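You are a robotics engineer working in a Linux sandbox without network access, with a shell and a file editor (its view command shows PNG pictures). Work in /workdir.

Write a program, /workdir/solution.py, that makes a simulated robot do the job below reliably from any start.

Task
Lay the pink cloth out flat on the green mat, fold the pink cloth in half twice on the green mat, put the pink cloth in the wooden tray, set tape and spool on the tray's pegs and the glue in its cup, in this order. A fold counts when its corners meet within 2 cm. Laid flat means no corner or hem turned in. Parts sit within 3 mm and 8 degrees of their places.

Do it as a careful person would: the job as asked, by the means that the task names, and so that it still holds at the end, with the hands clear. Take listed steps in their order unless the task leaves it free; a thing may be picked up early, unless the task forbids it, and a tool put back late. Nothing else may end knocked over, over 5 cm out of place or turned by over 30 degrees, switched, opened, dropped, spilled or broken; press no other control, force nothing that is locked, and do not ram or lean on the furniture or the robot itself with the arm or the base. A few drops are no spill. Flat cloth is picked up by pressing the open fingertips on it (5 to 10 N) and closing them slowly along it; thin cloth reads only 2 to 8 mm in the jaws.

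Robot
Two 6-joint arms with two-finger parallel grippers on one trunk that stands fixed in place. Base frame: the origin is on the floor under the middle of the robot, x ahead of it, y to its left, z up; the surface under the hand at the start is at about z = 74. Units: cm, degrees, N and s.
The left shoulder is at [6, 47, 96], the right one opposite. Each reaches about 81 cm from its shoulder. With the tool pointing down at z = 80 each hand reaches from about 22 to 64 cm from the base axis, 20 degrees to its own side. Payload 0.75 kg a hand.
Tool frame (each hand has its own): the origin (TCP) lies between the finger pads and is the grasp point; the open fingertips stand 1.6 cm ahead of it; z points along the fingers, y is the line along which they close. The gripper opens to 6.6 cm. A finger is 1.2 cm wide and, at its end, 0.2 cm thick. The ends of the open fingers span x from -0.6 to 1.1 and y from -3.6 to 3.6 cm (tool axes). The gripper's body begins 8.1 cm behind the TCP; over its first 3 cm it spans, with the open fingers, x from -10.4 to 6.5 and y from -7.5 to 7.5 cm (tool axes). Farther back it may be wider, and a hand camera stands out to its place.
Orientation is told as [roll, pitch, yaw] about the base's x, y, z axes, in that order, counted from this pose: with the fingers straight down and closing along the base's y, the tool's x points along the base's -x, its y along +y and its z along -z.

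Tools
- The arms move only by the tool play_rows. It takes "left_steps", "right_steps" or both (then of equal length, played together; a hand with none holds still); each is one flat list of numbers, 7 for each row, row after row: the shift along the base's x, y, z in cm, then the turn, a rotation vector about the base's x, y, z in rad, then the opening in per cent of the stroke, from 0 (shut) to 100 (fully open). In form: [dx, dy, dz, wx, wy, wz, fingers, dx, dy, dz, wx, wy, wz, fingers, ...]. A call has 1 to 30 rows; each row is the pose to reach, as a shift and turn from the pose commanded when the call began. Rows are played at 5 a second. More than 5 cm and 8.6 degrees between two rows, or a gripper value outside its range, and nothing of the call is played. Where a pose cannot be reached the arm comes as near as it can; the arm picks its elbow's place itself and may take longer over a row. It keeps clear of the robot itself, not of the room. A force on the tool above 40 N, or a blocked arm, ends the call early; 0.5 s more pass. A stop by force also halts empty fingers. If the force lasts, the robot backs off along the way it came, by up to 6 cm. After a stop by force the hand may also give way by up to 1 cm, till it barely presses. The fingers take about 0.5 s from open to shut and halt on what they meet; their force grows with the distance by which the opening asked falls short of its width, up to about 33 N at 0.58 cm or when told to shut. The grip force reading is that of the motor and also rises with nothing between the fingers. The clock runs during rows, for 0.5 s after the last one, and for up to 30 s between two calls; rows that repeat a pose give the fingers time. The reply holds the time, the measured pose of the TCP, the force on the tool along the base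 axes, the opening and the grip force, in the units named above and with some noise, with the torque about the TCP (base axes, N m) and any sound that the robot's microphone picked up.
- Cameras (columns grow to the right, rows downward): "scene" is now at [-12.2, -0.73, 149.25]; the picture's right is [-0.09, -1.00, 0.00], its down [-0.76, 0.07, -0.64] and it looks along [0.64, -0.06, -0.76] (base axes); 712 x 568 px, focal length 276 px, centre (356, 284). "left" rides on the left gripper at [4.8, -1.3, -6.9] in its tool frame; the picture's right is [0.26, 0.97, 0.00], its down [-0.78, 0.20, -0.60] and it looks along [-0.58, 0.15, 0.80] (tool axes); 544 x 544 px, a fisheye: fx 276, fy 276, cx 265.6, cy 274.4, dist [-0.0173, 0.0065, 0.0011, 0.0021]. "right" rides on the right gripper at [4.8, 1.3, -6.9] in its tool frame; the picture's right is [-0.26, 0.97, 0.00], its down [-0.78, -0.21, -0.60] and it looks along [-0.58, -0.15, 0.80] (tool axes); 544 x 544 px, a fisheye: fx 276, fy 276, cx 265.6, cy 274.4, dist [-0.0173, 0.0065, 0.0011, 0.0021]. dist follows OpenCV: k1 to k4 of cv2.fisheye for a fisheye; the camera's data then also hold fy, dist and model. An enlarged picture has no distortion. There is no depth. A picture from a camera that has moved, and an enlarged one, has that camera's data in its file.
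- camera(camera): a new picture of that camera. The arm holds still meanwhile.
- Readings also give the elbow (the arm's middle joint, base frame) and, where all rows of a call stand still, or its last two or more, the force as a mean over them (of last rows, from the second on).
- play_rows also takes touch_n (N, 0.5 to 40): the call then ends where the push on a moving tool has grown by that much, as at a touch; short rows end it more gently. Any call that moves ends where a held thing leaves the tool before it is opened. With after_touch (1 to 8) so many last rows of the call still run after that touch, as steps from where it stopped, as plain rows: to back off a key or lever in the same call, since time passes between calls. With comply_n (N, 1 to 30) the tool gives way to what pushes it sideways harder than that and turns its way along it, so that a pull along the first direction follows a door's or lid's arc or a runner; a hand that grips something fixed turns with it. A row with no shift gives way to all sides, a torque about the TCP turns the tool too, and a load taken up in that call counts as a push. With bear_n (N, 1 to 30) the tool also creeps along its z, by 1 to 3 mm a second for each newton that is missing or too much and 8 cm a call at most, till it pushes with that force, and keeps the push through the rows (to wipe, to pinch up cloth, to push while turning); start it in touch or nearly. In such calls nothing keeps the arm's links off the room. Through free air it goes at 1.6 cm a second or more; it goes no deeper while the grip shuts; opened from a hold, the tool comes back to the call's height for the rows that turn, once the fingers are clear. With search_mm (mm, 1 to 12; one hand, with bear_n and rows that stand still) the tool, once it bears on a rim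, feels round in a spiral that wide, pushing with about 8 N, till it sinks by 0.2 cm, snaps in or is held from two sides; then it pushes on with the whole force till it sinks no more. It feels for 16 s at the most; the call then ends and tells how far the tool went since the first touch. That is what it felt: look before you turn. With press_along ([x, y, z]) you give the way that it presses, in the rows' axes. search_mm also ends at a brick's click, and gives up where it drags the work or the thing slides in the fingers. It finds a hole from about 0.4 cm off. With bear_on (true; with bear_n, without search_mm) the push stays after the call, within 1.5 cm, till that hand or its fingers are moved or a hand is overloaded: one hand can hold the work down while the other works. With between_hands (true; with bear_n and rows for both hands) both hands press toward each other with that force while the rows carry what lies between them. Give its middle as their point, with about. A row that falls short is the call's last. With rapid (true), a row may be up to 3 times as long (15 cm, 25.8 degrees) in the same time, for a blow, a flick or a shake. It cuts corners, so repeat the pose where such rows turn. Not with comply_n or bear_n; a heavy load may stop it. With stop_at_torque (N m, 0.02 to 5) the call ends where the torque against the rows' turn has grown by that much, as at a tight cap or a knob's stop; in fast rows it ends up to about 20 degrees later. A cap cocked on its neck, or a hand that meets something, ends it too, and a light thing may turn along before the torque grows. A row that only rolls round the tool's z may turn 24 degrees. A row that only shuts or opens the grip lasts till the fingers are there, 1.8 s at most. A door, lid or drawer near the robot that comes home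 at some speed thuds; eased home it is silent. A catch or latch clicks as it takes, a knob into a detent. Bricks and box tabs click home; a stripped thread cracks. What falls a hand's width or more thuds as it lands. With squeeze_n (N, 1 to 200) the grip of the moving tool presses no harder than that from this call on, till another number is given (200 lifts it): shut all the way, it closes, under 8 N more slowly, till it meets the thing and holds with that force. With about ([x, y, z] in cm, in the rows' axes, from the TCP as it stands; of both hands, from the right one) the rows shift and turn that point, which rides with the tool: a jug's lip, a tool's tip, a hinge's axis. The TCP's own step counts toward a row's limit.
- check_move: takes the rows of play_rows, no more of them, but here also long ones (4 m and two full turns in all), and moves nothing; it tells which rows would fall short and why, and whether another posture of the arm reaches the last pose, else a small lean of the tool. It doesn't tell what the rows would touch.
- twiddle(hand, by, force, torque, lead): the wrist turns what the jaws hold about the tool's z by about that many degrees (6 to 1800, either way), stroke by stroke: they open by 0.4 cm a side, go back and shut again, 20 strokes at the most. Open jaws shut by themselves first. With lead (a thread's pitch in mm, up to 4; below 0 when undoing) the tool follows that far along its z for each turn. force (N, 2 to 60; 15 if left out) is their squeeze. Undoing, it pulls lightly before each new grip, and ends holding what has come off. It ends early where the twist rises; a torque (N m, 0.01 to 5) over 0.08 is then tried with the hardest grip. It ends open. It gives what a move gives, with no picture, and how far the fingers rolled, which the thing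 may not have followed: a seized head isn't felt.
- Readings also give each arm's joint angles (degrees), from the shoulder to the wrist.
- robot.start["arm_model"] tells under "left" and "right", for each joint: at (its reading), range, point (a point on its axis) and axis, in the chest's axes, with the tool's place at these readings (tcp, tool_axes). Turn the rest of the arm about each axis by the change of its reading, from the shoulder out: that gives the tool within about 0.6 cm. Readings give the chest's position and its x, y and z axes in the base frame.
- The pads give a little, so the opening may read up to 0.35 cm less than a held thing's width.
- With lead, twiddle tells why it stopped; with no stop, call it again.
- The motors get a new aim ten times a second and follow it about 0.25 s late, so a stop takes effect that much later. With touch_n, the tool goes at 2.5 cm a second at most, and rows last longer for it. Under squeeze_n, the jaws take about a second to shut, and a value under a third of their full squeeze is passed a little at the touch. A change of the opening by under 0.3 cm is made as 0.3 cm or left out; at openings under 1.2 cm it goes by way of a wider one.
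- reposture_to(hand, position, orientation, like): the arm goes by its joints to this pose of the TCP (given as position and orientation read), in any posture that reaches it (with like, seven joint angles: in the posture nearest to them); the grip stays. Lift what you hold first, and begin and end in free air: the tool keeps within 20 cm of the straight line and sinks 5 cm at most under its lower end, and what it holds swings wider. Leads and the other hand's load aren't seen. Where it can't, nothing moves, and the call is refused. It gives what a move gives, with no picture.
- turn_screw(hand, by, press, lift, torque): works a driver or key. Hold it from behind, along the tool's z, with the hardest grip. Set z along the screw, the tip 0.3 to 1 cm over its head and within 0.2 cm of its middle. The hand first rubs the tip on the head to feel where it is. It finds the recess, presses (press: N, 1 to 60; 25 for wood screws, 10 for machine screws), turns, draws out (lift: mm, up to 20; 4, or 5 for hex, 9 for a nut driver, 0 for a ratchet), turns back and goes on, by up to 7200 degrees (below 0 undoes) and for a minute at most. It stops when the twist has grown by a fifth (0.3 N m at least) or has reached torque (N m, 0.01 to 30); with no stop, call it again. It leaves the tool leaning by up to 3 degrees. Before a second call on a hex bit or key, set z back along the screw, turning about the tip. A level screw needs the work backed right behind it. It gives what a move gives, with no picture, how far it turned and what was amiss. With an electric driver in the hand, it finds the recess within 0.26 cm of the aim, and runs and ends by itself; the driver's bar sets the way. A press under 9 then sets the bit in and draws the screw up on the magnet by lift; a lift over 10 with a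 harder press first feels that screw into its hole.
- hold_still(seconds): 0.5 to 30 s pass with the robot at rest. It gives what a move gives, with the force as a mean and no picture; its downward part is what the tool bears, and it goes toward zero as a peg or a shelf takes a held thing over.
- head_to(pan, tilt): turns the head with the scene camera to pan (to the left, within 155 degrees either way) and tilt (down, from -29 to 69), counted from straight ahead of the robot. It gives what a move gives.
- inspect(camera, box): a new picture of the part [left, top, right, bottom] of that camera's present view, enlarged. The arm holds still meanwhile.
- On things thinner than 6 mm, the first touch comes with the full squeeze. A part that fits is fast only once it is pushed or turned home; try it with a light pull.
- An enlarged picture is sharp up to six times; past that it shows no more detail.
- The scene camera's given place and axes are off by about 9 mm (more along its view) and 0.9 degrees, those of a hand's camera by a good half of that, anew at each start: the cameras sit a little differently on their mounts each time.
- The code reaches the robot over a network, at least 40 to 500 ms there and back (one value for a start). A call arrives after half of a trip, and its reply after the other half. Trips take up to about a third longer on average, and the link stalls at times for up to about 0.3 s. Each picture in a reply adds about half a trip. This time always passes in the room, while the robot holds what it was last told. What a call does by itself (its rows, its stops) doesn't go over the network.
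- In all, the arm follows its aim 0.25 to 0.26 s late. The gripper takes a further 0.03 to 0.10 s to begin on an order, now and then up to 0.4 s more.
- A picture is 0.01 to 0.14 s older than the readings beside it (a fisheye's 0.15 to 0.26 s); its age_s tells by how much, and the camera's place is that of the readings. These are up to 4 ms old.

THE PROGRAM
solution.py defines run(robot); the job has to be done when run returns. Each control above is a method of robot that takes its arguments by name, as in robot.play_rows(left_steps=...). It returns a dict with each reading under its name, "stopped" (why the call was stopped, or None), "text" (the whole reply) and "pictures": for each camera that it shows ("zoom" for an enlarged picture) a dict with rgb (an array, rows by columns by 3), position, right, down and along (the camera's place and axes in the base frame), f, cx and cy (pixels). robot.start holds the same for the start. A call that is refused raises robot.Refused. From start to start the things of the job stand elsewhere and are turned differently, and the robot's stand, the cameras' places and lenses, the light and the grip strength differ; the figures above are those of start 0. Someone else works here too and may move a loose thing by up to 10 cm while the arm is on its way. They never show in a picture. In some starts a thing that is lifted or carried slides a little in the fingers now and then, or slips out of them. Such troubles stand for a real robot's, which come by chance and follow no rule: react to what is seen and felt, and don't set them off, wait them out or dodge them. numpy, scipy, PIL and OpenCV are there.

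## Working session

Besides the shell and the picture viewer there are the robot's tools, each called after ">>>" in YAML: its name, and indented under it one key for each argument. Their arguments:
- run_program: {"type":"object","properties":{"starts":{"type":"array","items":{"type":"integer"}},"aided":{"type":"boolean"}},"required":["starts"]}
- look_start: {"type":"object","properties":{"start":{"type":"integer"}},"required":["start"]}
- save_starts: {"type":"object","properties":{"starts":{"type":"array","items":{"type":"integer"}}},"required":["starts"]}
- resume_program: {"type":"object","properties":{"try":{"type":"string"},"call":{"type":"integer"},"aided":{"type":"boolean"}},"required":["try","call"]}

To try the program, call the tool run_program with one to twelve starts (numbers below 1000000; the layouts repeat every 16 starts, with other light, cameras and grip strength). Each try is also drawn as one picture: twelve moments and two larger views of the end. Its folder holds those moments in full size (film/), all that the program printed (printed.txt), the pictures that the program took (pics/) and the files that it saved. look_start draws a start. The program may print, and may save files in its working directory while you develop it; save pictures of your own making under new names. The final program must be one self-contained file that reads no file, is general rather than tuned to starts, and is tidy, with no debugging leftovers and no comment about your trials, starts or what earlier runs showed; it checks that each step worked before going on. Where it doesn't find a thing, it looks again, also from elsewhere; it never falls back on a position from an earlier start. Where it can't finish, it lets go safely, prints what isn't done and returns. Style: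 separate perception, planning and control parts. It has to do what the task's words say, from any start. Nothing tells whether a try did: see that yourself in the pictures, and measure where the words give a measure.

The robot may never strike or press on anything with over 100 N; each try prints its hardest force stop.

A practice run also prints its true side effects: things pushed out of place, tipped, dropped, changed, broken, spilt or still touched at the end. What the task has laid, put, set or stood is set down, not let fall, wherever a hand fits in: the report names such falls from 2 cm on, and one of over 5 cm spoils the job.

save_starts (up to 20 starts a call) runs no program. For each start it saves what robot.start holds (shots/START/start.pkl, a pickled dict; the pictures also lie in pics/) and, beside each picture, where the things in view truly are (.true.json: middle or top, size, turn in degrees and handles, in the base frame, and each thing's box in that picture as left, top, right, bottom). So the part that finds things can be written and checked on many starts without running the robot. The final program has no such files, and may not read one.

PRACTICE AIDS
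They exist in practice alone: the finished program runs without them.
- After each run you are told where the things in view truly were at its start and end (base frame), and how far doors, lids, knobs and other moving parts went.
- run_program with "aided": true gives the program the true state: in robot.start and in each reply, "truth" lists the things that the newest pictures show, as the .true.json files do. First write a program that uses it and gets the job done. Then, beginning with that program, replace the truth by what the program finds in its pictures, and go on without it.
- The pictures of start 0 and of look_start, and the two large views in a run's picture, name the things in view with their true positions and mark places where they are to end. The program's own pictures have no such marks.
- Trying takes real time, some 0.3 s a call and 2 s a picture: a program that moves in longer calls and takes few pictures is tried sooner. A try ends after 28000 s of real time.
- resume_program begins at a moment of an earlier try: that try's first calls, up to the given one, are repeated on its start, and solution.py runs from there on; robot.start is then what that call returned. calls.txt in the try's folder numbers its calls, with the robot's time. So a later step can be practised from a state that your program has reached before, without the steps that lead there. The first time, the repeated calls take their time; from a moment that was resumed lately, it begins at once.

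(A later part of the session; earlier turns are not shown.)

```bash
cd /workdir; cat src/60_control.py
```

```text
# ======================================================================== control

class Rig:
    """Moves the hands in true coordinates and takes calibrated pictures."""

    def __init__(self, robot):
        self.robot, self.reply = robot, robot.start
        self.arms = {side: Arm(side, robot.start) for side in SIDES}
        self.lag = {side: np.zeros(6) for side in SIDES}
        self.opening = {side: STROKE for side in SIDES}
        self.empty = {side: 0.0 for side in SIDES}
        self.aim = {}
        for side, arm in self.arms.items():
            p, R = arm.read_pose(robot.start)
            self.aim[side] = Place(p + R @ TIPS, bearing(-R[:, 0]))
        self.scene = View(robot.start["pictures"]["scene"])
        self.mat = self.tray = None
        self.standing = {}

    # ---- readings

    def joints(self, side):
        arm = self.arms[side]
        return arm.inverse(*arm.read_pose(self.reply))

    def pose(self, side):
        return self.arms[side].true_pose(self.joints(side))

    def place(self, side):
        return self.aim[side]._replace(p=self.tips(side))

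    def tips(self, side):
        p, R = self.pose(side)
        return p + R @ TIPS

    def width(self, side):
        return self.reply[side + "_width"]

    # ---- pictures

    def scene_view(self, points):
        """An enlarged picture of the scene camera that shows these points."""
        pixels = self.scene.pixels(points)
        size = np.array(self.scene.rgb.shape[1::-1])
        box = np.r_[np.clip(pixels.min(0), 0, size - 20), np.clip(pixels.max(0), 20, size)]
        reply = self.robot.inspect(camera="scene", box=[int(v) for v in box])
        return View(reply["pictures"]["zoom"]).posed(self.scene.p, self.scene.R)

    def table_view(self, centre, half, height=5.0):
        half = np.broadcast_to(half, 2)
        return self.scene_view([at(centre[:2] + half * [i, j], z) for i in (-1, 1) for j in (-1, 1)
                                for z in (TABLE_Z, TABLE_Z + height)])

    def hand_view(self, side, learn=False):
        """A hand camera's picture; with learn, the mat in it also refines the arm's model."""
        arm = self.arms[side]
        view = View(self.robot.camera(camera=side)["pictures"][side])
        if learn:
            guess = arm.corrected(view)
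            located = locate_on_mat(guess, self.mat)
            if located and (len(arm.sightings) < 3 or norm(located.p - guess.p) < 1.0):
                if len(arm.tip_rays) < 5 and self.width(side) > STROKE - 0.1:
                    arm.learn_fingertips(view)
                arm.learn(view, located)
        return arm.corrected(view)

    def survey(self):
        """Finds the tray, to the right of the mat, and the feet of the parts; the right hand is to be parked."""
        centre = self.mat.to_base([0.0, -38.0])
        for half in ((28.0, 30.0), (36.0, 42.0)):
            view = self.table_view(centre, half, 10.0)
            tray = find_tray(view, centre)
            if tray is not None:
                break
            self.go("right", self.rest_place("right").moved([-6.0, -14.0, 6.0]))
        else:
            raise Trouble("the tray is not in view")
        self.tray, self.standing = tray, {}
        for part in PARTS:
            foot = find_part(view, part, tray.to_base([-14.0, 0.0]), 32.0)
            if foot is not None and self.level_at(foot) != TABLE_Z:
                foot = find_part(view, part, foot, 2.0, self.level_at(foot))
            if foot is not None:
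                self.standing[part] = foot

    def level_at(self, xy):
        x, y = self.tray.to_local(xy)
        if TRAY_NEAR - 1.0 < x < TRAY_HALF and abs(y) < TRAY_HALF + 1.0:
            return TRAY_Z
        return MAT_Z if np.abs(self.mat.to_local(xy)).max() < MAT_HALF else TABLE_Z

    def room(self, side):
        return Room(self.arms[side], self.tray, self.standing, self.tips(OTHER[side]))

    # ---- motion

    def _leg(self, starts, ends, speed):
        """Joint readings for the rows of one straight leg, the same number for each hand."""
        turns = {s: self.arms[s].way_round(starts[s], ends[s]) for s in ends}
        size = max(max(norm(ends[s].p - starts[s].p), abs(turns[s]) / 3,
                       norm(np.subtract(ends[s][2:], starts[s][2:])) / 3) for s in ends)
        count = 2 + int(size / 1.5)
        tracks, effort = {}, np.full(count - 1, 1e-6)
        for side, end in ends.items():
            tracks[side] = self.arms[side].track(starts[side], end, turns[side], count)
            p, R = self.arms[side].forward(tracks[side])
            angles = np.linalg.norm(turn_vector(R[1:] @ R[:-1].transpose(0, 2, 1)), axis=1)
            effort = np.max([effort, np.linalg.norm(np.diff(p, axis=0), axis=1) / speed, np.degrees(angles) / 6.8], 0)
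        run = np.r_[0.0, np.cumsum(effort)]
        marks = np.linspace(0.0, run[-1], math.ceil(run[-1]) + 1)
        return {s: np.array([np.interp(marks, run, joint) for joint in t.T]).T for s, t in tracks.items()}

    def _commands(self, side, track):
        """Commanded joints for a track, led ahead of it by each joint's friction band."""
        now = self.joints(side)
        fade = np.clip(1.0 - np.arange(len(track)) / min(len(track) - 1, 6), 0.0, 1.0)[:, None]
        track = track + fade * (now - track[0])
        lags, anchor = [self.lag[side]], now.copy()
        for q in track[1:]:
            moves = np.abs(q - anchor) > 0.001
            lags.append(np.where(moves, np.sign(q - anchor) * Arm.FRICTION, lags[-1]))
            anchor[moves] = q[moves]
        self.lag[side] = lags[-1]
        return track + np.array(lags)

    def follow(self, paths, speed=3.6, settle=0, opening=None, may_stop=False, **options):
        """Moves one or both hands through lists of places; speed is in cm a row."""
        starts, legs = {side: self.place(side) for side in paths}, []
        for ends in zip(*paths.values()):
            ends = dict(zip(paths, ends))
            legs.append(self._leg(starts, ends, speed))
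            starts = ends
        poses = {}
        for side in paths:
            track = np.vstack([legs[0][side][:1]] + [leg[side][1:] for leg in legs])
            poses[side] = self._commands(side, track)
            self.aim[side] = starts[side]
            if opening is not None:
                self.opening[side] = opening
        while self._too_long(poses).any():
            gaps = np.nonzero(self._too_long(poses))[0]
            poses = {s: np.insert(q, gaps + 1, (q[gaps] + q[gaps + 1]) / 2, 0) for s, q in poses.items()}
        poses = {s: self.arms[s].forward(np.vstack([q] + [q[-1:]] * settle)) for s, q in poses.items()}
        count = len(next(iter(poses.values()))[0]) - 1
        bounds = np.linspace(0, count, math.ceil(count / 30) + 1).round().astype(int)
        for first, last in zip(bounds[:-1], bounds[1:]):
            rows = {side: np.c_[p[first + 1:last + 1] - p[first], turn_vector(R[first + 1:last + 1] @ R[first].T),
                                np.full(last - first, self.opening[side])] for side, (p, R) in poses.items()}
            stopped = self.play(rows, **options)
            if stopped:
                for side in paths:
                    self.lag[side] = np.zeros(6)
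                    self.aim[side] = self.place(side)._replace(heading=bearing(self.pose(side)[1][:, 1]) - 90.0)
                if may_stop:
                    return stopped
                raise Trouble(stopped)
        return None

    def _too_long(self, commands):
        long = False
        for side, q in commands.items():
            p, R = self.arms[side].forward(q)
            turns = np.linalg.norm(turn_vector(R[1:] @ R[:-1].transpose(0, 2, 1)), axis=1)
            long = long | (np.linalg.norm(np.diff(p, axis=0), axis=1) > 4.9) | (np.degrees(turns) > 8.4)
        return long

    def play(self, rows, **options):
        """Plays rows whose last column is the opening in cm; returns why it stopped, if it did."""
        scale = [1, 1, 1, 1, 1, 1, 100.0 / STROKE]
        steps = {side + "_steps": [round(float(v), 5) for v in (np.asarray(r) * scale).ravel()]
                 for side, r in rows.items()}
        self.reply = self.robot.play_rows(**steps, **options)
        return self.reply["stopped"]

    def go(self, side, *places, **options):
        return self.follow({side: places}, **options)

    def reach(self, side, place, tolerance, tries=3, speed=2.0):
        """Goes to a place and corrects until the hand is there."""
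        for _ in range(tries):
            if norm(self.tips(side) - place.p) < tolerance:
                break
            self.go(side, place, settle=1, speed=speed)

    def home_in(self, places, tolerance, slack=0.0):
        """Comes down to places the same way each time, so that the joints' friction repeats, till they are met.

        Up to slack is borne in other directions than that in which the fingers close.
        """
        def is_met(side, place):
            miss = self.tips(side) - place.p
            return abs(miss[:2] @ toward(place.heading + 90.0)) < tolerance and norm(miss) < max(tolerance, slack)

        for _ in range(4):
            backs = {side: at(0.8 * toward(self.arms[side].azimuth(p.p) + 140.0), 1.1) for side, p in places.items()}
            self.follow({side: [p.moved(backs[side])._replace(roll=p.roll + 1.5), p] for side, p in places.items()},
                        speed=0.7, settle=1)
            places = {side: place for side, place in places.items() if not is_met(side, place)}
            if not places:
                break

    def sink(self, side, depth, **options):
        """Goes slowly straight down, with no allowance for joints that turn round."""
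        depths = np.linspace(0.0, depth, 2 + int(depth / 0.2))[1:]
        return self.play({side: [[0, 0, -d, 0, 0, 0, self.opening[side]] for d in depths]}, **options)

    def fingers(self, sides, *openings, **options):
        """Works the fingers through these openings while the hands stand still."""
        for side in sides:
            self.opening[side] = openings[-1]
        return self.play({side: [[0, 0, 0, 0, 0, 0, w] for w in openings] for side in sides}, **options)

    def rest_place(self, side):
        p = at(self.arms[side].shoulder[:2] + 27.0 * toward(-SIGN[side] * 8.0), 102.0)
        return Place(p, self.arms[side].azimuth(p))

    def way_up(self, side, z):
        """Places that lift a hand to at least this height, and then to where it can turn clear of the other one."""
        start, away = self.place(side), (self.tips(side) - self.tips(OTHER[side]))[:2]
        top = start.at_height(max(start.p[2], z))
        return [start.at_height(min(start.p[2] + 4.0, top.p[2])), top.moved(at(unit(away) * np.clip(27.0 - norm(away), 0.0, 8.0), 0.0))]

    def park(self, *sides):
        """Lifts open hands and takes them out of the scene camera's way."""
        paths = {side: self.way_up(side, 86.0) + [self.rest_place(side)] for side in sides
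                 if norm(self.tips(side) - self.rest_place(side).p) > 2.0}
        if paths:
            self.follow(paths)

    def press(self, slides, force):
        """Presses the fingertips on the table and slides them along it."""
        steps = int(np.clip(max(map(norm, slides.values())) / 0.7, 7, 17))
        shares = np.r_[np.zeros(11), np.linspace(0.0, 1.0, steps + 1)[1:], 1.0, 1.0]
        rows = {side: [[*(share * slide), 0, 0, 0, 0, self.opening[side]] for share in shares]
                for side, slide in slides.items()}
        return self.play(rows, bear_n=force, press_along=DOWNWARD)

    def gather(self, sides, force, opening=0.0):
        """Presses the open fingertips on the table and closes them slowly along it."""
        width = self.opening[sides[0]]
        closing = np.linspace(width, opening, 1 + math.ceil((width - opening) / 0.9))
        if self.fingers(sides, *[width] * 11, *closing, opening, opening, bear_n=force, press_along=DOWNWARD):
            self.fingers(sides, opening, opening)

    def shut(self, *sides):
        if self.fingers(sides, 0.0):
            self.fingers(sides, 0.0)

    def holds(self, side):
        return self.opening[side] == 0.0 and self.width(side) > self.empty[side] + 0.105

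    def let_go_safely(self):
        """Lowers what the hands hold until it is borne, opens them and takes them away."""
        try:
            for side in SIDES:
                if self.holds(side):
                    self.go(side, self.place(side).at_height(TABLE_Z + 1.5), speed=1.0, touch_n=8.0, may_stop=True)
            self.fingers(SIDES, STROKE)
            self.park(*SIDES)
        except (Trouble, self.robot.Refused) as trouble:
            print("could not take the hands away:", trouble)

    # ---- calibration

    def calibrate(self):
        """Ties the scene camera and both arms to the mat, whose lines give true poses."""
        self.follow({side: [self.rest_place(side)] for side in SIDES}, opening=0.0, settle=3)
        self.empty = {side: self.width(side) for side in SIDES}
        self.scene = View(self.robot.camera(camera="scene")["pictures"]["scene"])
        mat = find_mat(self.scene)
        if mat is None:
            raise Trouble("the mat is not in view")
        view = self.table_view(mat.origin, MAT_HALF + 4.0, 0.0)
        mat = find_mat(view) or mat
        fit = fit_grid(view, mat.yaw, rough=False)
        if fit is not None:
            R, phase, height = fit
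            view = view.posed(at(view.p, MAT_Z + height), turn("z", mat.yaw) @ R)
            mat = mat._replace(origin=(find_mat(view) or mat).origin)
            mat = mat._replace(origin=mat.to_base(wrap(mat.to_local(view.p) - phase, 2.0)))
            self.scene = self.scene.posed(view.p, view.R)
        self.mat = mat
        near = ((-15, 16, 86, 0), (-14, 17, 82, 55), (6, 17, 83, -10), (-3, 15, 79, -45), (-3, 4, 84, -35))
        turns = {"left": (0, 1, 2, 3, 4), "right": (4, 3, 2, 1, 0)}
        for step in range(len(near)):
            paths = {}
            for side in SIDES:
                x, y, z, spin = near[turns[side][step]]
                p = at(mat.to_base([x, SIGN[side] * y]), z)
                paths[side] = [Place(p, self.arms[side].azimuth(p) + SIGN[side] * spin)]
            self.follow(paths, opening=STROKE, settle=2)
            for side in SIDES:
                self.hand_view(side, learn=True)
        if min(len(arm.sightings) for arm in self.arms.values()) < 2:
            raise Trouble("the hand cameras do not see the mat")
        self.park(*SIDES)
        self.survey()
```

```bash
cd /workdir; cat src/70_spread.py
```

```text
# ======================================================================== the job: cloth

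class ClothHands:
    """Finds the cloth, takes hold of it and lets go of it."""
    SCOOP_WIDTH = 3.5

    def __init__(self, rig):
        self.rig = rig

    def holding(self):
        return [side for side in SIDES if self.rig.holds(side)]

    def look(self):
        """The cloth's outline; where it is missing or cut off, the free hands leave and the view widens."""
        rig, centre = self.rig, np.array([47.0, 12.0])
        outline = find_cloth(rig.table_view(centre, (27.0, 48.0)), centre, 60.0)
        if outline is None or np.abs(outline.points - centre)[:, 1].max() > 47.0:
            rig.park(*[side for side in SIDES if side not in self.holding()])
            outline = find_cloth(rig.table_view(centre * [1, 0], (40.0, 75.0)), centre * [1, 0], 75.0)
        if outline is None:
            raise Trouble("the cloth is not in view")
        return outline

    def hover(self, outline, places, opening):
        """Takes hands to just over these places, and makes sure that a loose cloth still lies as it did."""
        rig, loose = self.rig, not self.holding()
        rig.follow({side: rig.way_up(side, MAT_Z + 9.0) + [place.moved(9.0 * UP), place.moved(3.0 * UP)]
                    for side, place in places.items()}, opening=opening)
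        if loose:
            now = find_cloth(rig.table_view(outline.middle, 32.0), outline.middle, 36.0)
            if now is not None and not outline.holds(now, 1.3):
                raise Trouble("the cloth has been moved")

    def take(self, outline, grips, force=6.0):
        """Takes the cloth with these grips, which are of one kind; tells whether all their hands hold it."""
        rig, sides = self.rig, [grip.side for grip in grips]
        self.hover(outline, {grip.side: grip.stand for grip in grips}, PINCH_WIDTH)
        rig.follow({grip.side: [grip.stand.moved(0.5 * UP)] for grip in grips}, speed=1.2, settle=1)
        if grips[0].blade is None:
            rig.gather(sides, force)
            return self.lift(sides, 3.0)
        rig.gather(sides, force, ARCH_WIDTH)
        self.slip_under(grips)
        return all(rig.holds(side) for side in sides)

    def slip_under(self, grips):
        """Hands that have just raised arches lean over, feel along the table under them, go on to the corners, and shut."""
        rig = self.rig
        arches = {grip.side: (rig.tips(grip.side)[:2] - grip.nook.xy) @ grip.nook.along for grip in grips}
        floors = dict.fromkeys(arches, 0.0)

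        def paths(*steps):
            """Each step: the share of the way from the arch to the corner, the depth, the height and the opening."""
            return {grip.side: [grip.blade.place(grip.nook.point(np.interp(u, (0, 1), (arches[grip.side], grip.tail)), depth),
                                                 floors[grip.side] + height, width) for u, depth, height, width in steps]
                    for grip in grips}

        depth, mouth = BITE + 0.1, (0.0, -1.5, 0.7, BLADE_WIDTH)
        rig.follow({side: [rig.place(side).moved(5.0 * UP)] for side in arches}, speed=1.5)
        rig.follow(paths((0.0, -5.0, 5.0, BLADE_WIDTH), (0.0, -3.0, 1.5, BLADE_WIDTH), mouth),
                   opening=BLADE_WIDTH, speed=2.0, settle=2)
        rig.follow(paths(mouth), speed=1.0, settle=1)
        inside = paths((0.0, depth, 0.0, BLADE_WIDTH))
        rig.press({side: (place.p - rig.tips(side))[:2] for side, (place,) in inside.items()}, 2.0)
        floors.update({side: np.clip(rig.tips(side)[2] - place.p[2], -0.3, 0.6) for side, (place,) in inside.items()})
        rig.follow(paths((0.1, depth, 0.5, BLADE_WIDTH), (1.0, depth, 0.5, BLADE_WIDTH)), speed=0.8, settle=1, may_stop=True)
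        rig.follow(paths((1.0, depth, 0.6, 2.0), (1.0, depth, 0.6, 1.0)), opening=2.0, speed=0.8, may_stop=True)
        rig.shut(*arches)

    def scoop_place(self, point, inward, roll):
        """The right hand, leaning back, with its lower fingertip just before this point of an edge."""
        return blade_toward(self.rig.arms["right"], bearing(inward), roll).place(point - 1.3 * inward, 0.7, self.SCOOP_WIDTH)

    def scoop(self, outline, point, inward, roll, push):
        """The right hand slides its lower finger under a crease at this point, and shuts."""
        rig, place = self.rig, self.scoop_place(point, inward, roll)
        self.hover(outline, {"right": place}, self.SCOOP_WIDTH)
        rig.go("right", place, speed=1.5, settle=2)
        rig.reach("right", place, 0.3, tries=1)
        rig.press({"right": push * inward}, 2.0)
        rig.shut("right")

    def lift(self, sides, height):
        """Lifts hands that have just shut on the cloth; tells whether they all hold it."""
        rig = self.rig
        rig.follow({side: [rig.place(side).moved(height * UP)] for side in sides}, speed=1.5, may_stop=True)
        return all(rig.holds(side) for side in sides)

    def release(self, *sides, park=True, gap=1.2):
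        """Opens the fingers; those of a hand that is rolled over open only by a gap, and are drawn out backward."""
        rig = self.rig
        rolled = [side for side in sides if abs(rig.aim[side].roll) > 20.0]
        for group, opening in (([side for side in sides if side not in rolled], PINCH_WIDTH),
                               ([side for side in rolled if rig.opening[side] < gap], gap)):
            if group:
                rig.fingers(group, opening)
        if rolled:
            backs = {side: -unit(rig.pose(side)[1][:2, 2]) for side in rolled}
            rig.follow({side: [rig.place(side).moved(at(d * back, z)) for d, z in ((2.0, 1.0), (4.0, 2.0), (6.0, 6.0))]
                        for side, back in backs.items()}, speed=1.2, may_stop=True)
        if park:
            rig.park(*sides)

    def put_down(self):
        """Lowers whatever the hands still hold, and lets go of it."""
        rig, held = self.rig, self.holding()
        if any(rig.tips(side)[2] > MAT_Z + 4.0 for side in held):
            rig.follow({side: [rig.place(side).at_height(MAT_Z + 3.0)._replace(tilt=0.0)] for side in held}, may_stop=True)
        self.release(*SIDES)


class Pair:
    """Two upright hands on the cloth, which move like the ends of one bar so that the cloth is never twisted.

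    The bar's heading is the way that it faces with the left hand on its left. The drape is the way
    in which the cloth leaves the hands: 0 is ahead, 90 downward and 180 backward.
    """
    drape = 90.0

    def __init__(self, rig):
        self.rig = rig
        left, right = (rig.tips(side)[:2] for side in SIDES)
        self.middle, self.heading, self.span = (left + right) / 2, bearing(left - right) - 90.0, norm(left - right)
        self.offsets = {side: rig.aim[side].heading - self.heading for side in SIDES}

    def hand_place(self, side, p, heading, drape):
        return self.rig.arms[side].allowed(Place(p, heading + self.offsets[side]))

    def places(self, middle, height, drape=90.0, heading=None):
        heading = self.heading if heading is None else heading
        return {side: self.hand_place(side, at(middle + SIGN[side] * toward(heading + 90.0) * self.span / 2, MAT_Z + height),
                                      heading, drape) for side in SIDES}

    def follow(self, *steps, **options):
        self.rig.follow({side: [step[side] for step in steps] for side in SIDES}, **options)
        if not all(self.rig.holds(side) for side in SIDES):
            raise Trouble("the cloth has slipped out")

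    def hang(self, middle, height):
        """Lifts the cloth clear of the table and turns the bar square to the mat."""
        turning = wrap(self.rig.mat.yaw - self.heading)
        steps = [self.places(self.middle + u * (middle - self.middle), np.interp(u, (0, 1), (12.0, height)),
                             np.interp(u, (-0.3, 0.7), (self.drape, 90.0)), self.heading + u * turning)
                 for u in (0.1, 0.35, 0.7, 1.0)]
        self.heading += turning
        self.follow({side: self.rig.place(side).moved(4.0 * UP) for side in SIDES}, *steps, speed=3.0, settle=1)

    def stretch(self, most):
        """Draws the hands apart until the cloth between them is taut, or this long."""
        rig = self.rig
        for side in 3 * SIDES:
            before = self.span
            if before > most - 2.0:
                self.span = max(before, min(before + 1.0, most))
                return
            rig.fingers([side], *[0.0] * 10, bear_n=2.0, press_along=[0, SIGN[side], 0])
            self.span = norm(rig.tips("left") - rig.tips("right"))
            if self.span - before < 1.2:
                self.span -= 0.5
                return


class LeaningPair(Pair):
    """Two hands that hold the corners of one end by their faces; they lean outward and turn over with the cloth."""

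    def __init__(self, rig, body):
        """Body is the way along the side hems from the corners that are held."""
        super().__init__(rig)
        self.drape = 0.0 if toward(self.heading) @ body > 0 else 180.0

    def hand_place(self, side, p, heading, drape):
        return sideways_place(side, p, heading, max(drape - self.drape, -60.0))

    def set_down(self, goal, approach):
        """Lays the held end down going forward; the approach gives how far short of the goal it is, its height and drape."""
        steps = approach + ((2.5, 5.5, 148.0), (0.5, 3.0, 160.0))
        self.follow(*[self.places(goal - short * toward(self.heading), height, drape) for short, height, drape in steps],
                    speed=1.7, settle=1)
        self.follow(self.places(goal, 1.8, 160.0), speed=1.0, settle=1)


class Spreader(ClothHands):
    """Opens the cloth out by hanging it up and laying it down as a trail, from better grips each time."""
    # The way down on which the free hem is only just dragged, so that it cannot tuck itself under.
    DESCENT = ((34.5, 32.5, 90.0), (31.0, 31.0, 90.0), (27.0, 29.0, 90.0), (21.0, 25.0, 93.0), (15.0, 20.0, 98.0),
               (9.5, 13.5, 110.0), (5.5, 8.8, 130.0))
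    ONE_LAYER = 0.215            # the most that a single layer reads between the fingers

    def __init__(self, rig, folded):
        super().__init__(rig)
        self.goal = room_on_mat(rig.mat, (47.0, -2.0), CLOTH / 2)
        self.preferred = unit([1.0, 1.0]) * folded       # where a folded cloth has its open corners
        self.lays = 0            # lays from two hands since the cloth was last taken as a heap
        self.near_misses = 0     # lays that left the cloth nearly flat
        self.heaps = 0           # times that it was taken as a heap
        self.clean = []          # the hands that hold a corner and nothing else, the latest last

    def run(self):
        """Works on the cloth until it lies flat on the mat."""
        for _ in range(40):
            try:
                sheet = Sheet(self.look(), self.rig.mat)
                if self.is_flat(sheet) and self.is_placed(sheet):
                    return
                self.work_on(sheet)
            except Trouble as trouble:
                print("spreading:", trouble)
                self.put_down()
        raise Trouble("the cloth does not lie flat")

    def is_flat(self, sheet):
        """Handling leaves creases, so that small flaws count for less after several lays."""
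        return sheet.flaw_as_open() < min(0.8 + 0.15 * self.near_misses, 1.6)

    def is_placed(self, sheet):
        rig = self.rig
        return (sheet.extent < MAT_HALF - 0.3 and norm(sheet.corners.mean(0) - self.goal) < 5.0
                and all(plan_bite(rig.room(side), sheet.outline, near_nook(sheet, side)) for side in SIDES))

    def work_on(self, sheet):
        is_open = sheet.cover > (0.45 if self.lays else 0.6) and self.lays < (10 if sheet.cover > 0.85 else 5)
        grips = is_open and end_grips({side: self.rig.room(side) for side in SIDES}, sheet.outline)
        if grips:
            self.near_misses += sheet.flaw_as_open() < 2.5
            self.lays += 1
            self.lay_from_end(sheet.outline, grips)
        else:
            self.lays, self.clean = 0, []
            self.find_diagonal(sheet.outline)
            self.find_end()
            self.lays = 1

    def take_one_of(self, sides, outline, find, first=0):
        """One of these hands takes one of the grips that find offers, the cheapest first; returns that hand."""
        for tries in range(first, first + 3):
            grips = sorted((grip for side in sides for grip in find(self.rig.room(side), outline)), key=lambda grip: grip.cost)
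            if not grips:
                break
            grip = grips[tries % len(grips)]
            self.clean = [side for side in self.clean if side != grip.side and self.rig.holds(side)]
            if self.take(outline, [grip]):
                thin = self.rig.width(grip.side) < self.rig.empty[grip.side] + self.ONE_LAYER
                self.clean += [grip.side] * bool(grip.blade and grip.tail < ASKEW_TAIL and thin)
                return grip.side
            self.release(grip.side)
            outline = self.look()
        raise Trouble("the hand found no hold")

    def trail(self, side):
        """Hangs the cloth from one hand and lays it down behind that hand; returns its outline."""
        rig, sign = self.rig, SIGN[side]
        top, low = np.array([27.0, -sign * 13.0, 123.0]), np.array([67.0, sign * 13.0, MAT_Z + 2.0])
        top, low = (Place(p, -sign * 35.0) for p in (top, low))
        rig.go(side, rig.place(side).at_height(max(rig.tips(side)[2], 100.0)), top, settle=3)
        rig.go(side, low.moved(at(4.0 * unit((top.p - low.p)[:2]), 1.5)), low, speed=3.0)
        outline = self.look()
        if not rig.holds(side) or outline.depth(low.p) < -12.0:
            raise Trouble("the cloth has slipped out")
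        return outline

    def find_diagonal(self, outline):
        """Passes the trail's tip from hand to hand until they hold it far apart, one of them by a corner alone."""
        side = self.take_one_of(SIDES, outline, lambda room, o: heap_grips(room, o, self.preferred), self.heaps // 2)
        self.heaps, self.preferred = self.heaps + 1, np.zeros(2)
        for trails, least in enumerate((30.0, 30.0, 27.0, 25.0, 25.0)):
            outline, held = self.trail(side), self.rig.tips(side)[:2]
            length = norm(far_tip(outline, held).xy - held)
            if length < least:
                self.release(side)
                outline = self.look()
            tail = ASKEW_TAIL if self.clean and length > CLOTH + 4.0 else LOOSE_TAIL
            side = self.take_one_of([hand for hand in SIDES if hand not in self.holding()], outline,
                                    lambda room, o: tip_grips(room, o, held, tail))
            if len(self.holding()) == 2:
                if self.clean or trails >= 2:
                    self.clean = self.clean or [side]
                    return
                self.release(OTHER[side])
        raise Trouble("the cloth stays bunched")

    def lay_roughly(self, y, most):
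        """Hangs the cloth from both hands, at most this far apart, and lays it down behind them."""
        pair = Pair(self.rig)
        pair.hang(np.array([32.0, y]), CLOTH + 1.0)
        pair.stretch(most)
        pair.follow(pair.places(np.array([25.0, y]), CLOTH), settle=4)
        pair.follow(*[pair.places(np.array([x, y]), z) for x, z in ((33.0, 30.0), (44.0, 22.0), (57.0, 8.0), (64.0, 2.0))],
                    speed=2.5)
        if pair.span < 19.0:
            raise Trouble("the hands hold the cloth too close together")

    def find_end(self):
        """Lays the cloth from both hands; one keeps its corner and the other takes a trailing one, until a whole end trails."""
        rig, keeper = self.rig, self.clean[-1]
        for lays in range(4):
            picker = OTHER[keeper]
            self.lay_roughly(0.0, CLOTH + 3.0)
            outline, held, other = self.look(), rig.tips(keeper)[:2], rig.tips(picker)[:2]
            if lays == 3 or (outline.area > 0.5 * CLOTH ** 2 and any(abs(facing) > 140.0 for facing, _ in open_ends(outline))):
                break
            self.release(picker, park=False)
            self.take_one_of([picker], outline, lambda room, o: trailing_grips(room, o, held, other))
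            keeper = self.clean[-1] if self.clean else picker
        self.release(*SIDES)

    def lay_from_end(self, outline, grips):
        """Hangs the cloth from both corners of one end, and lays it down so that it is drawn smooth at the last."""
        if not self.take(outline, grips):
            raise Trouble("a corner is not in the hand")
        if grips[0].blade is None:
            self.lay_roughly(0.0, CLOTH - 2 * BITE)
        else:
            pair, ahead = LeaningPair(self.rig, grips[0].nook.along), toward(self.rig.mat.yaw)
            end = self.goal + (CLOTH / 2 - TAIL) * ahead
            pair.hang(end - 31.0 * ahead, CLOTH + 1.5)
            pair.stretch(CLOTH - 2 * BITE)
            pair.follow(pair.places(end - 37.5 * ahead, CLOTH + 1.0), speed=2.0, settle=4)
            pair.set_down(end, self.DESCENT)
        self.release(*SIDES)
```

```bash
cd /workdir; cat src/75_fold.py src/90_parts.py src/95_job.py
```

```text
class Folder(ClothHands):
    """Folds the open cloth into a strip, and the strip into a packet."""
    CREASE_BITE = 1.5            # from a scooped crease to the fingertips

    def __init__(self, rig, patience):
        super().__init__(rig)
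        self.patience = patience

    def checked(self, folds):
        """How the cloth lies, if it is folded truly this often."""
        sheet = Sheet(self.look(), self.rig.mat)
        if (sheet.flaw_as_folded(folds) if folds else sheet.flaw_as_open() / 1.7) > self.patience:
            raise Spoilt(f"the cloth does not lie true after {folds} folds")
        return sheet

    def attempt(self, step, folds):
        """Does a step on the cloth, which is folded this often; again after a mishap that left it so."""
        for _ in range(4):
            sheet = self.checked(folds)
            try:
                return step(sheet)
            except Trouble as trouble:
                print("folding:", trouble)
                self.put_down()
        raise Spoilt("the cloth could not be picked up")

    def run(self):
        self.attempt(self.fold_once, 0)
        self.attempt(self.fold_again, 1)
        if self.checked(2).extent > MAT_HALF:
            raise Spoilt("the folded cloth is not on the mat")

    def take_near_corners(self, sheet, sides, inset, force):
        grips = [plan_bite(self.rig.room(side), sheet.outline, near_nook(sheet, side), inset=inset) for side in sides]
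        if sheet.extent > MAT_HALF or not all(grips):
            raise Spoilt("the cloth is out of place")
        if not self.take(sheet.outline, grips, force):
            raise Trouble("a corner is not in the hand")

    def fold_once(self, sheet):
        self.take_near_corners(sheet, SIDES, BITE, 6.0)
        self.turn_over(sheet, BITE)
        self.release(*SIDES)

    def fold_again(self, strip):
        """Turns the strip lengthwise, takes its near end by the faces, and turns that over onto the far end."""
        goal = room_on_mat(self.rig.mat, (46.5, -3.0), (CLOTH / 2, CLOTH / 4))
        if norm(strip.corners.mean(0) - goal) > 2.0 or strip.sides[0] < strip.sides[1]:
            self.turn_strip(strip, goal)
            strip = self.checked(1)
        self.take_near_corners(strip, ["left"], 3.5, 8.0)
        self.take_crease_end(strip)
        self.turn_over(strip, self.CREASE_BITE)
        self.release("right", park=False, gap=2.2)
        self.release("left", park=False, gap=1.4)
        self.rig.park(*SIDES)

    def turn_strip(self, strip, goal):
        """Shut fingertips press lightly on the strip and slide it to the goal, its crease to the right."""
        rig, middle, k = self.rig, strip.corners.mean(0), int(strip.sides[0] > strip.sides[1])
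        way = bearing(strip.middles[k] - strip.middles[k + 2]) % 360.0

        def places(u, heights):
            now = way + u * (180.0 + rig.mat.yaw - way)
            return {side: Place(at(middle + u * (goal - middle) + SIGN[side] * (11.0 + 0.3 * u) * toward(now), z),
                                now - (260.0 if side == "left" else 90.0)) for side, z in zip(SIDES, heights)}

        self.hover(strip.outline, places(0.0, [MAT_Z] * 2), 0.0)
        rig.follow({side: [place] for side, place in places(0.0, [MAT_Z + 0.9] * 2).items()}, speed=1.2, settle=1)
        pressing = dict(bear_n=2.0, press_along=DOWNWARD)
        rig.fingers(SIDES, *[0.0] * 8, **pressing)
        steps = [places(u, [rig.tips(side)[2] for side in SIDES]) for u in np.linspace(0.0, 1.0, 7)[1:]]
        rig.follow({side: [step[side] for step in steps] for side in SIDES}, speed=1.3, **pressing)
        rig.park(*SIDES)

    def take_crease_end(self, strip):
        outline, nook = self.look(), near_nook(strip, "right")
        point = Sheet(outline, self.rig.mat).corners[2] + (TAIL + 0.2) * nook.along
        self.scoop(outline, point - outline.depth(point) * nook.inward, nook.inward, 35.0, 3.8)
        if not self.rig.holds("right"):
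            raise Trouble("the crease is not in the hand")

    def turn_over(self, sheet, right_bite):
        """Lifts the near end, which draws the cloth straight, sees where the far end then lies, and lays it on that."""
        rig, ahead = self.rig, toward(self.rig.mat.yaw)
        pair = LeaningPair(rig, ahead)
        pair.span = min(sheet.sides[1], CLOTH) - BITE - right_bite

        def far_end(sheet):
            """The bar's middle and heading with the held corners on the far ones."""
            left = unit(sheet.corners[0] - sheet.corners[3])
            heading = bearing(left) - 90.0
            return sheet.middles[3] - TAIL * toward(heading) + (right_bite - BITE) / 2 * left, heading

        goal, heading = far_end(sheet)
        raised = goal - (CLOTH - 3.0) * toward(heading)
        pair.follow(pair.places(pair.middle, 4.0, 10.0), pair.places((pair.middle + raised) / 2, 9.5, 40.0, heading),
                    pair.places(raised, 15.0, 70.0, heading), speed=1.7, settle=2)
        goal, pair.heading = far_end(Sheet(self.look(), rig.mat))
        pair.set_down(goal, ((13.0, 13.0, 100.0), (7.0, 9.5, 125.0)))


class Stower(ClothHands):
    """Scoops up the folded cloth by its crease and draws it into the tray, with the right hand."""
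    SIDE = "right"
    ROLL = 30.0

    def run(self, patience):
        rig = self.rig
        for _ in range(4):
            rig.survey()
            packet, tray = Sheet(self.look(), rig.mat), rig.tray
            if np.abs(tray.to_local(packet.outline.points)).max(1).min() < TRAY_HALF + 4.0:
                self.fetch(packet.outline, tray)
                break
            if packet.flaw_as_folded(2) > patience + 0.3:
                break
            try:
                self.take_packet(packet)
                self.draw_into(tray)
            except Trouble as trouble:
                print("stowing:", trouble)
            self.put_down()
            if self.is_stowed(patience):
                return
        raise Spoilt("the cloth does not lie folded in the tray")

    def is_stowed(self, patience):
        self.rig.survey()
        tray = self.rig.tray
        outline = find_cloth(self.rig.table_view(tray.origin, 22.0), tray.origin, 22.0, TRAY_Z + 0.4)
        packet = outline and Sheet(outline, tray)
        return bool(packet) and packet.extent < TRAY_HALF - 0.5 and packet.flaw_as_folded(2) < patience + 0.3

    def take_packet(self, packet):
        self.scoop(packet.outline, packet.edge_middle(2), packet.inwards[2], self.ROLL, 4.2)
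        if not self.lift([self.SIDE], 2.0):
            raise Trouble("the packet is not in the hand")

    def draw_into(self, tray):
        """The cloth trails on the table and over the rim, so that its layers stay together."""
        rig, side = self.rig, self.SIDE

        def place(x, y, z):
            return Place(at(tray.to_base([x, y]), z), tray.yaw, 0.0, self.ROLL)

        high = MAT_Z + 7.0
        rig.go(side, rig.place(side).at_height(high), place(1.0, 25.0, high), speed=2.0)
        tray = fit_tray(rig.table_view(tray.to_base([-16.0, 0.0]), 20.0), tray) or find_tray(rig.table_view(tray.origin, 30.0), tray.origin) or tray
        rig.go(side, place(1.0, 13.0, high), speed=2.0)
        low = place(1.0, -7.25, TRAY_Z + 1.3)
        rig.go(side, place(1.0, -0.25, TRAY_Z + 4.8), low, speed=1.5, settle=1)
        rig.fingers([side], 2.0)
        rig.go(side, place(1.0, -9.25, TRAY_Z + 2.8), place(1.0, -10.75, TRAY_Z + 6.3), place(1.0, -10.75, TRAY_Z + 13.0),
               speed=1.0)

    def fetch(self, outline, tray):
        """Takes a cloth that lies badly in or by the tray back to the mat."""
        rig, side = self.rig, self.SIDE
        spots = np.mgrid[-7.0:7.1:1.0, -7.0:30.1:1.0].reshape(2, -1).T
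        spots = tray.to_base(spots[np.abs(spots[:, 1] - TRAY_HALF) > 5.0])
        spot = max(spots, key=outline.depth)
        place = plan_touch(rig.arms[side], spot, tray.yaw)
        if place and outline.depth(spot) > 0.0 and self.take(outline, [Grip(side, place.moved(0.6 * UP))]):
            over_mat = Place(at(rig.mat.origin, MAT_Z + 30.0), tray.yaw)
            rig.go(side, rig.place(side).at_height(over_mat.p[2]), over_mat, over_mat.moved([0.0, -6.0, -26.0]), may_stop=True)
        self.put_down()


# ======================================================================== the job: parts

class Hold(NamedTuple):
    """A held part's foot and axis in the tool's axes, the foot counted from the fingertips."""
    foot: np.ndarray
    axis: np.ndarray


class Setter:
    """Sets the parts on their pegs and in the cup, with the right hand."""
    SIDE = "right"

    def __init__(self, rig):
        self.rig, self.arm = rig, rig.arms[self.SIDE]

    def is_seated(self, part, foot):
        return foot is not None and norm(self.rig.tray.to_local(foot) - part.seat) < 0.35

    def run(self):
        rig = self.rig
        for _ in range(7):
            try:
                rig.park(self.SIDE)
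                rig.survey()
                standing = rig.standing
                todo = [part for part in PARTS if not self.is_seated(part, standing.get(part))]
                if not todo:
                    return
                if todo[0] not in standing:
                    raise Trouble(f"the {todo[0].name} is not in view")
                foot = standing.pop(todo[0])
                self.set(todo[0], foot, rig.room(self.SIDE))
            except Trouble as trouble:
                print("setting:", trouble)
                self.let_go()
        raise Trouble("not all parts are in their places")

    def let_go(self):
        rig = self.rig
        rig.fingers([self.SIDE], min(max(rig.width(self.SIDE) + 1.2, 4.5), STROKE))

    def set(self, part, foot, room):
        rig, side = self.rig, self.SIDE
        hold = self.pick(part, foot, room)
        above = self.over_seat(part, hold, part.lip + 0.7)
        rig.go(side, *room.route(part, rig.place(side), above), speed=2.0, settle=2)
        if not any(self.insert(part, hold) for _ in range(3)):
            raise Trouble(f"the {part.name} does not go home")
        rig.fingers([side], grasp_opening(part))
        rig.go(side, rig.place(side).moved((part.height - part.grip + 2.0) * UP), speed=1.5)

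    def pick(self, part, expected, room):
        rig, side = self.rig, self.SIDE
        grasp = room.grasp(part, expected)
        above = grasp.at_height(expected[2] + max(part.height, 3.0) + 1.5)
        if part.height > 5.0:
            above = above.moved(at(-3.0 * toward(above.heading), 0.0))
        rig.go(side, above.at_height(TABLE_Z + 15.0), above, opening=STROKE, settle=2)
        foot = refit_part(rig.hand_view(side), part, expected)
        if foot is None:
            raise Trouble(f"the {part.name} is not where it was")
        grasp = grasp._replace(p=foot + part.grip * UP)
        rig.opening[side] = grasp_opening(part)
        rig.home_in({side: grasp.at_height(foot[2] + part.height + 0.5)}, 0.2)
        rig.go(side, grasp, speed=1.0, settle=1)
        rig.fingers([side], 0.0, 0.0, squeeze_n=part.squeeze)
        if abs(rig.width(side) - 2 * part.radius + 0.2) > 0.5:
            raise Trouble(f"the {part.name} is not in the hand")
        R = rig.pose(side)[1]
        return Hold((foot - rig.tips(side)) @ R * [1, 0, 1], UP @ R * [1, 0, 1])

    def over_seat(self, part, hold, height):
        """The place at which the held part stands upright, this high over its seat."""
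        tilt = math.degrees(math.atan2(-hold.axis[0], -hold.axis[2]))
        place = Place(at(self.rig.tray.to_base(part.seat), TRAY_Z + height), self.rig.tray.yaw, tilt)
        return place.moved(-self.arm.rotation(place) @ hold.foot)

    def sight(self, part, hold):
        """Sees the tray and the held part in one picture; returns how the part is held."""
        rig = self.rig
        view, tips, R = rig.hand_view(self.SIDE), rig.tips(self.SIDE), rig.pose(self.SIDE)[1]
        self.rig.tray = fit_tray(view, self.rig.tray) or self.rig.tray
        foot, axis, share = fit_part(view, part, tips + R @ hold.foot, turn("z", rig.aim[self.SIDE].heading),
                                     (0.2, 0.05, 0.06, 0.003, 0.02))
        if share < 0.35:
            raise Trouble(f"the {part.name} has shifted in the hand")
        return Hold((foot - tips) @ R, axis @ R)

    def height_over_seat(self, hold):
        return (self.rig.tips(self.SIDE) + self.rig.pose(self.SIDE)[1] @ hold.foot)[2] - TRAY_Z

    def insert(self, part, hold):
        """One try at lowering the part onto its seat; after a miss it is over the seat again."""
        rig, side = self.rig, self.SIDE
        hold = self.sight(part, hold)
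        rig.home_in({side: self.over_seat(part, hold, part.lip + 0.3)}, 0.08)
        rig.sink(side, 1.2, touch_n=5.0)
        if self.height_over_seat(hold) > part.lip - 0.55:
            rig.fingers([side], 0.0, 0.0, 0.0, bear_n=6.0, search_mm=3, press_along=DOWNWARD)
        hold = self.sight(part, hold)
        if self.height_over_seat(hold) > part.lip - 0.55:
            rig.go(side, self.over_seat(part, hold, part.lip + 0.7), speed=1.0, settle=2)
            return False
        rig.go(side, self.over_seat(part, hold, 0.0), speed=0.6, settle=1, may_stop=True)
        return True


# ======================================================================== the whole job

def fold_and_stow(rig, todo):
    """Takes the cloth through its steps; where one fails, the cloth is spread out afresh."""
    steps = list(todo)
    for tries, patience in enumerate((1.0, 1.0, 1.1, 1.2, 1.4, 2.0)):
        todo[:] = steps
        Spreader(rig, folded=tries > 0).run()
        todo.pop(0)
        try:
            Folder(rig, patience).run()
            todo.pop(0)
            Stower(rig).run(patience)
            todo.pop(0)
            return
        except (Spoilt, Trouble) as trouble:
            print("starting over with the cloth:", trouble)
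            ClothHands(rig).put_down()
    raise Trouble("the cloth keeps failing")


def run(robot):
    rig = Rig(robot)
    todo = ["lay the cloth out flat", "fold it twice", "put it in the tray", "set tape, spool and glue"]
    try:
        rig.calibrate()
        fold_and_stow(rig, todo)
        Setter(rig).run()
    except (Trouble, robot.Refused) as trouble:
        print(f"gave up ({trouble}); not done: {', '.join(todo)}")
        rig.let_go_safely()
```

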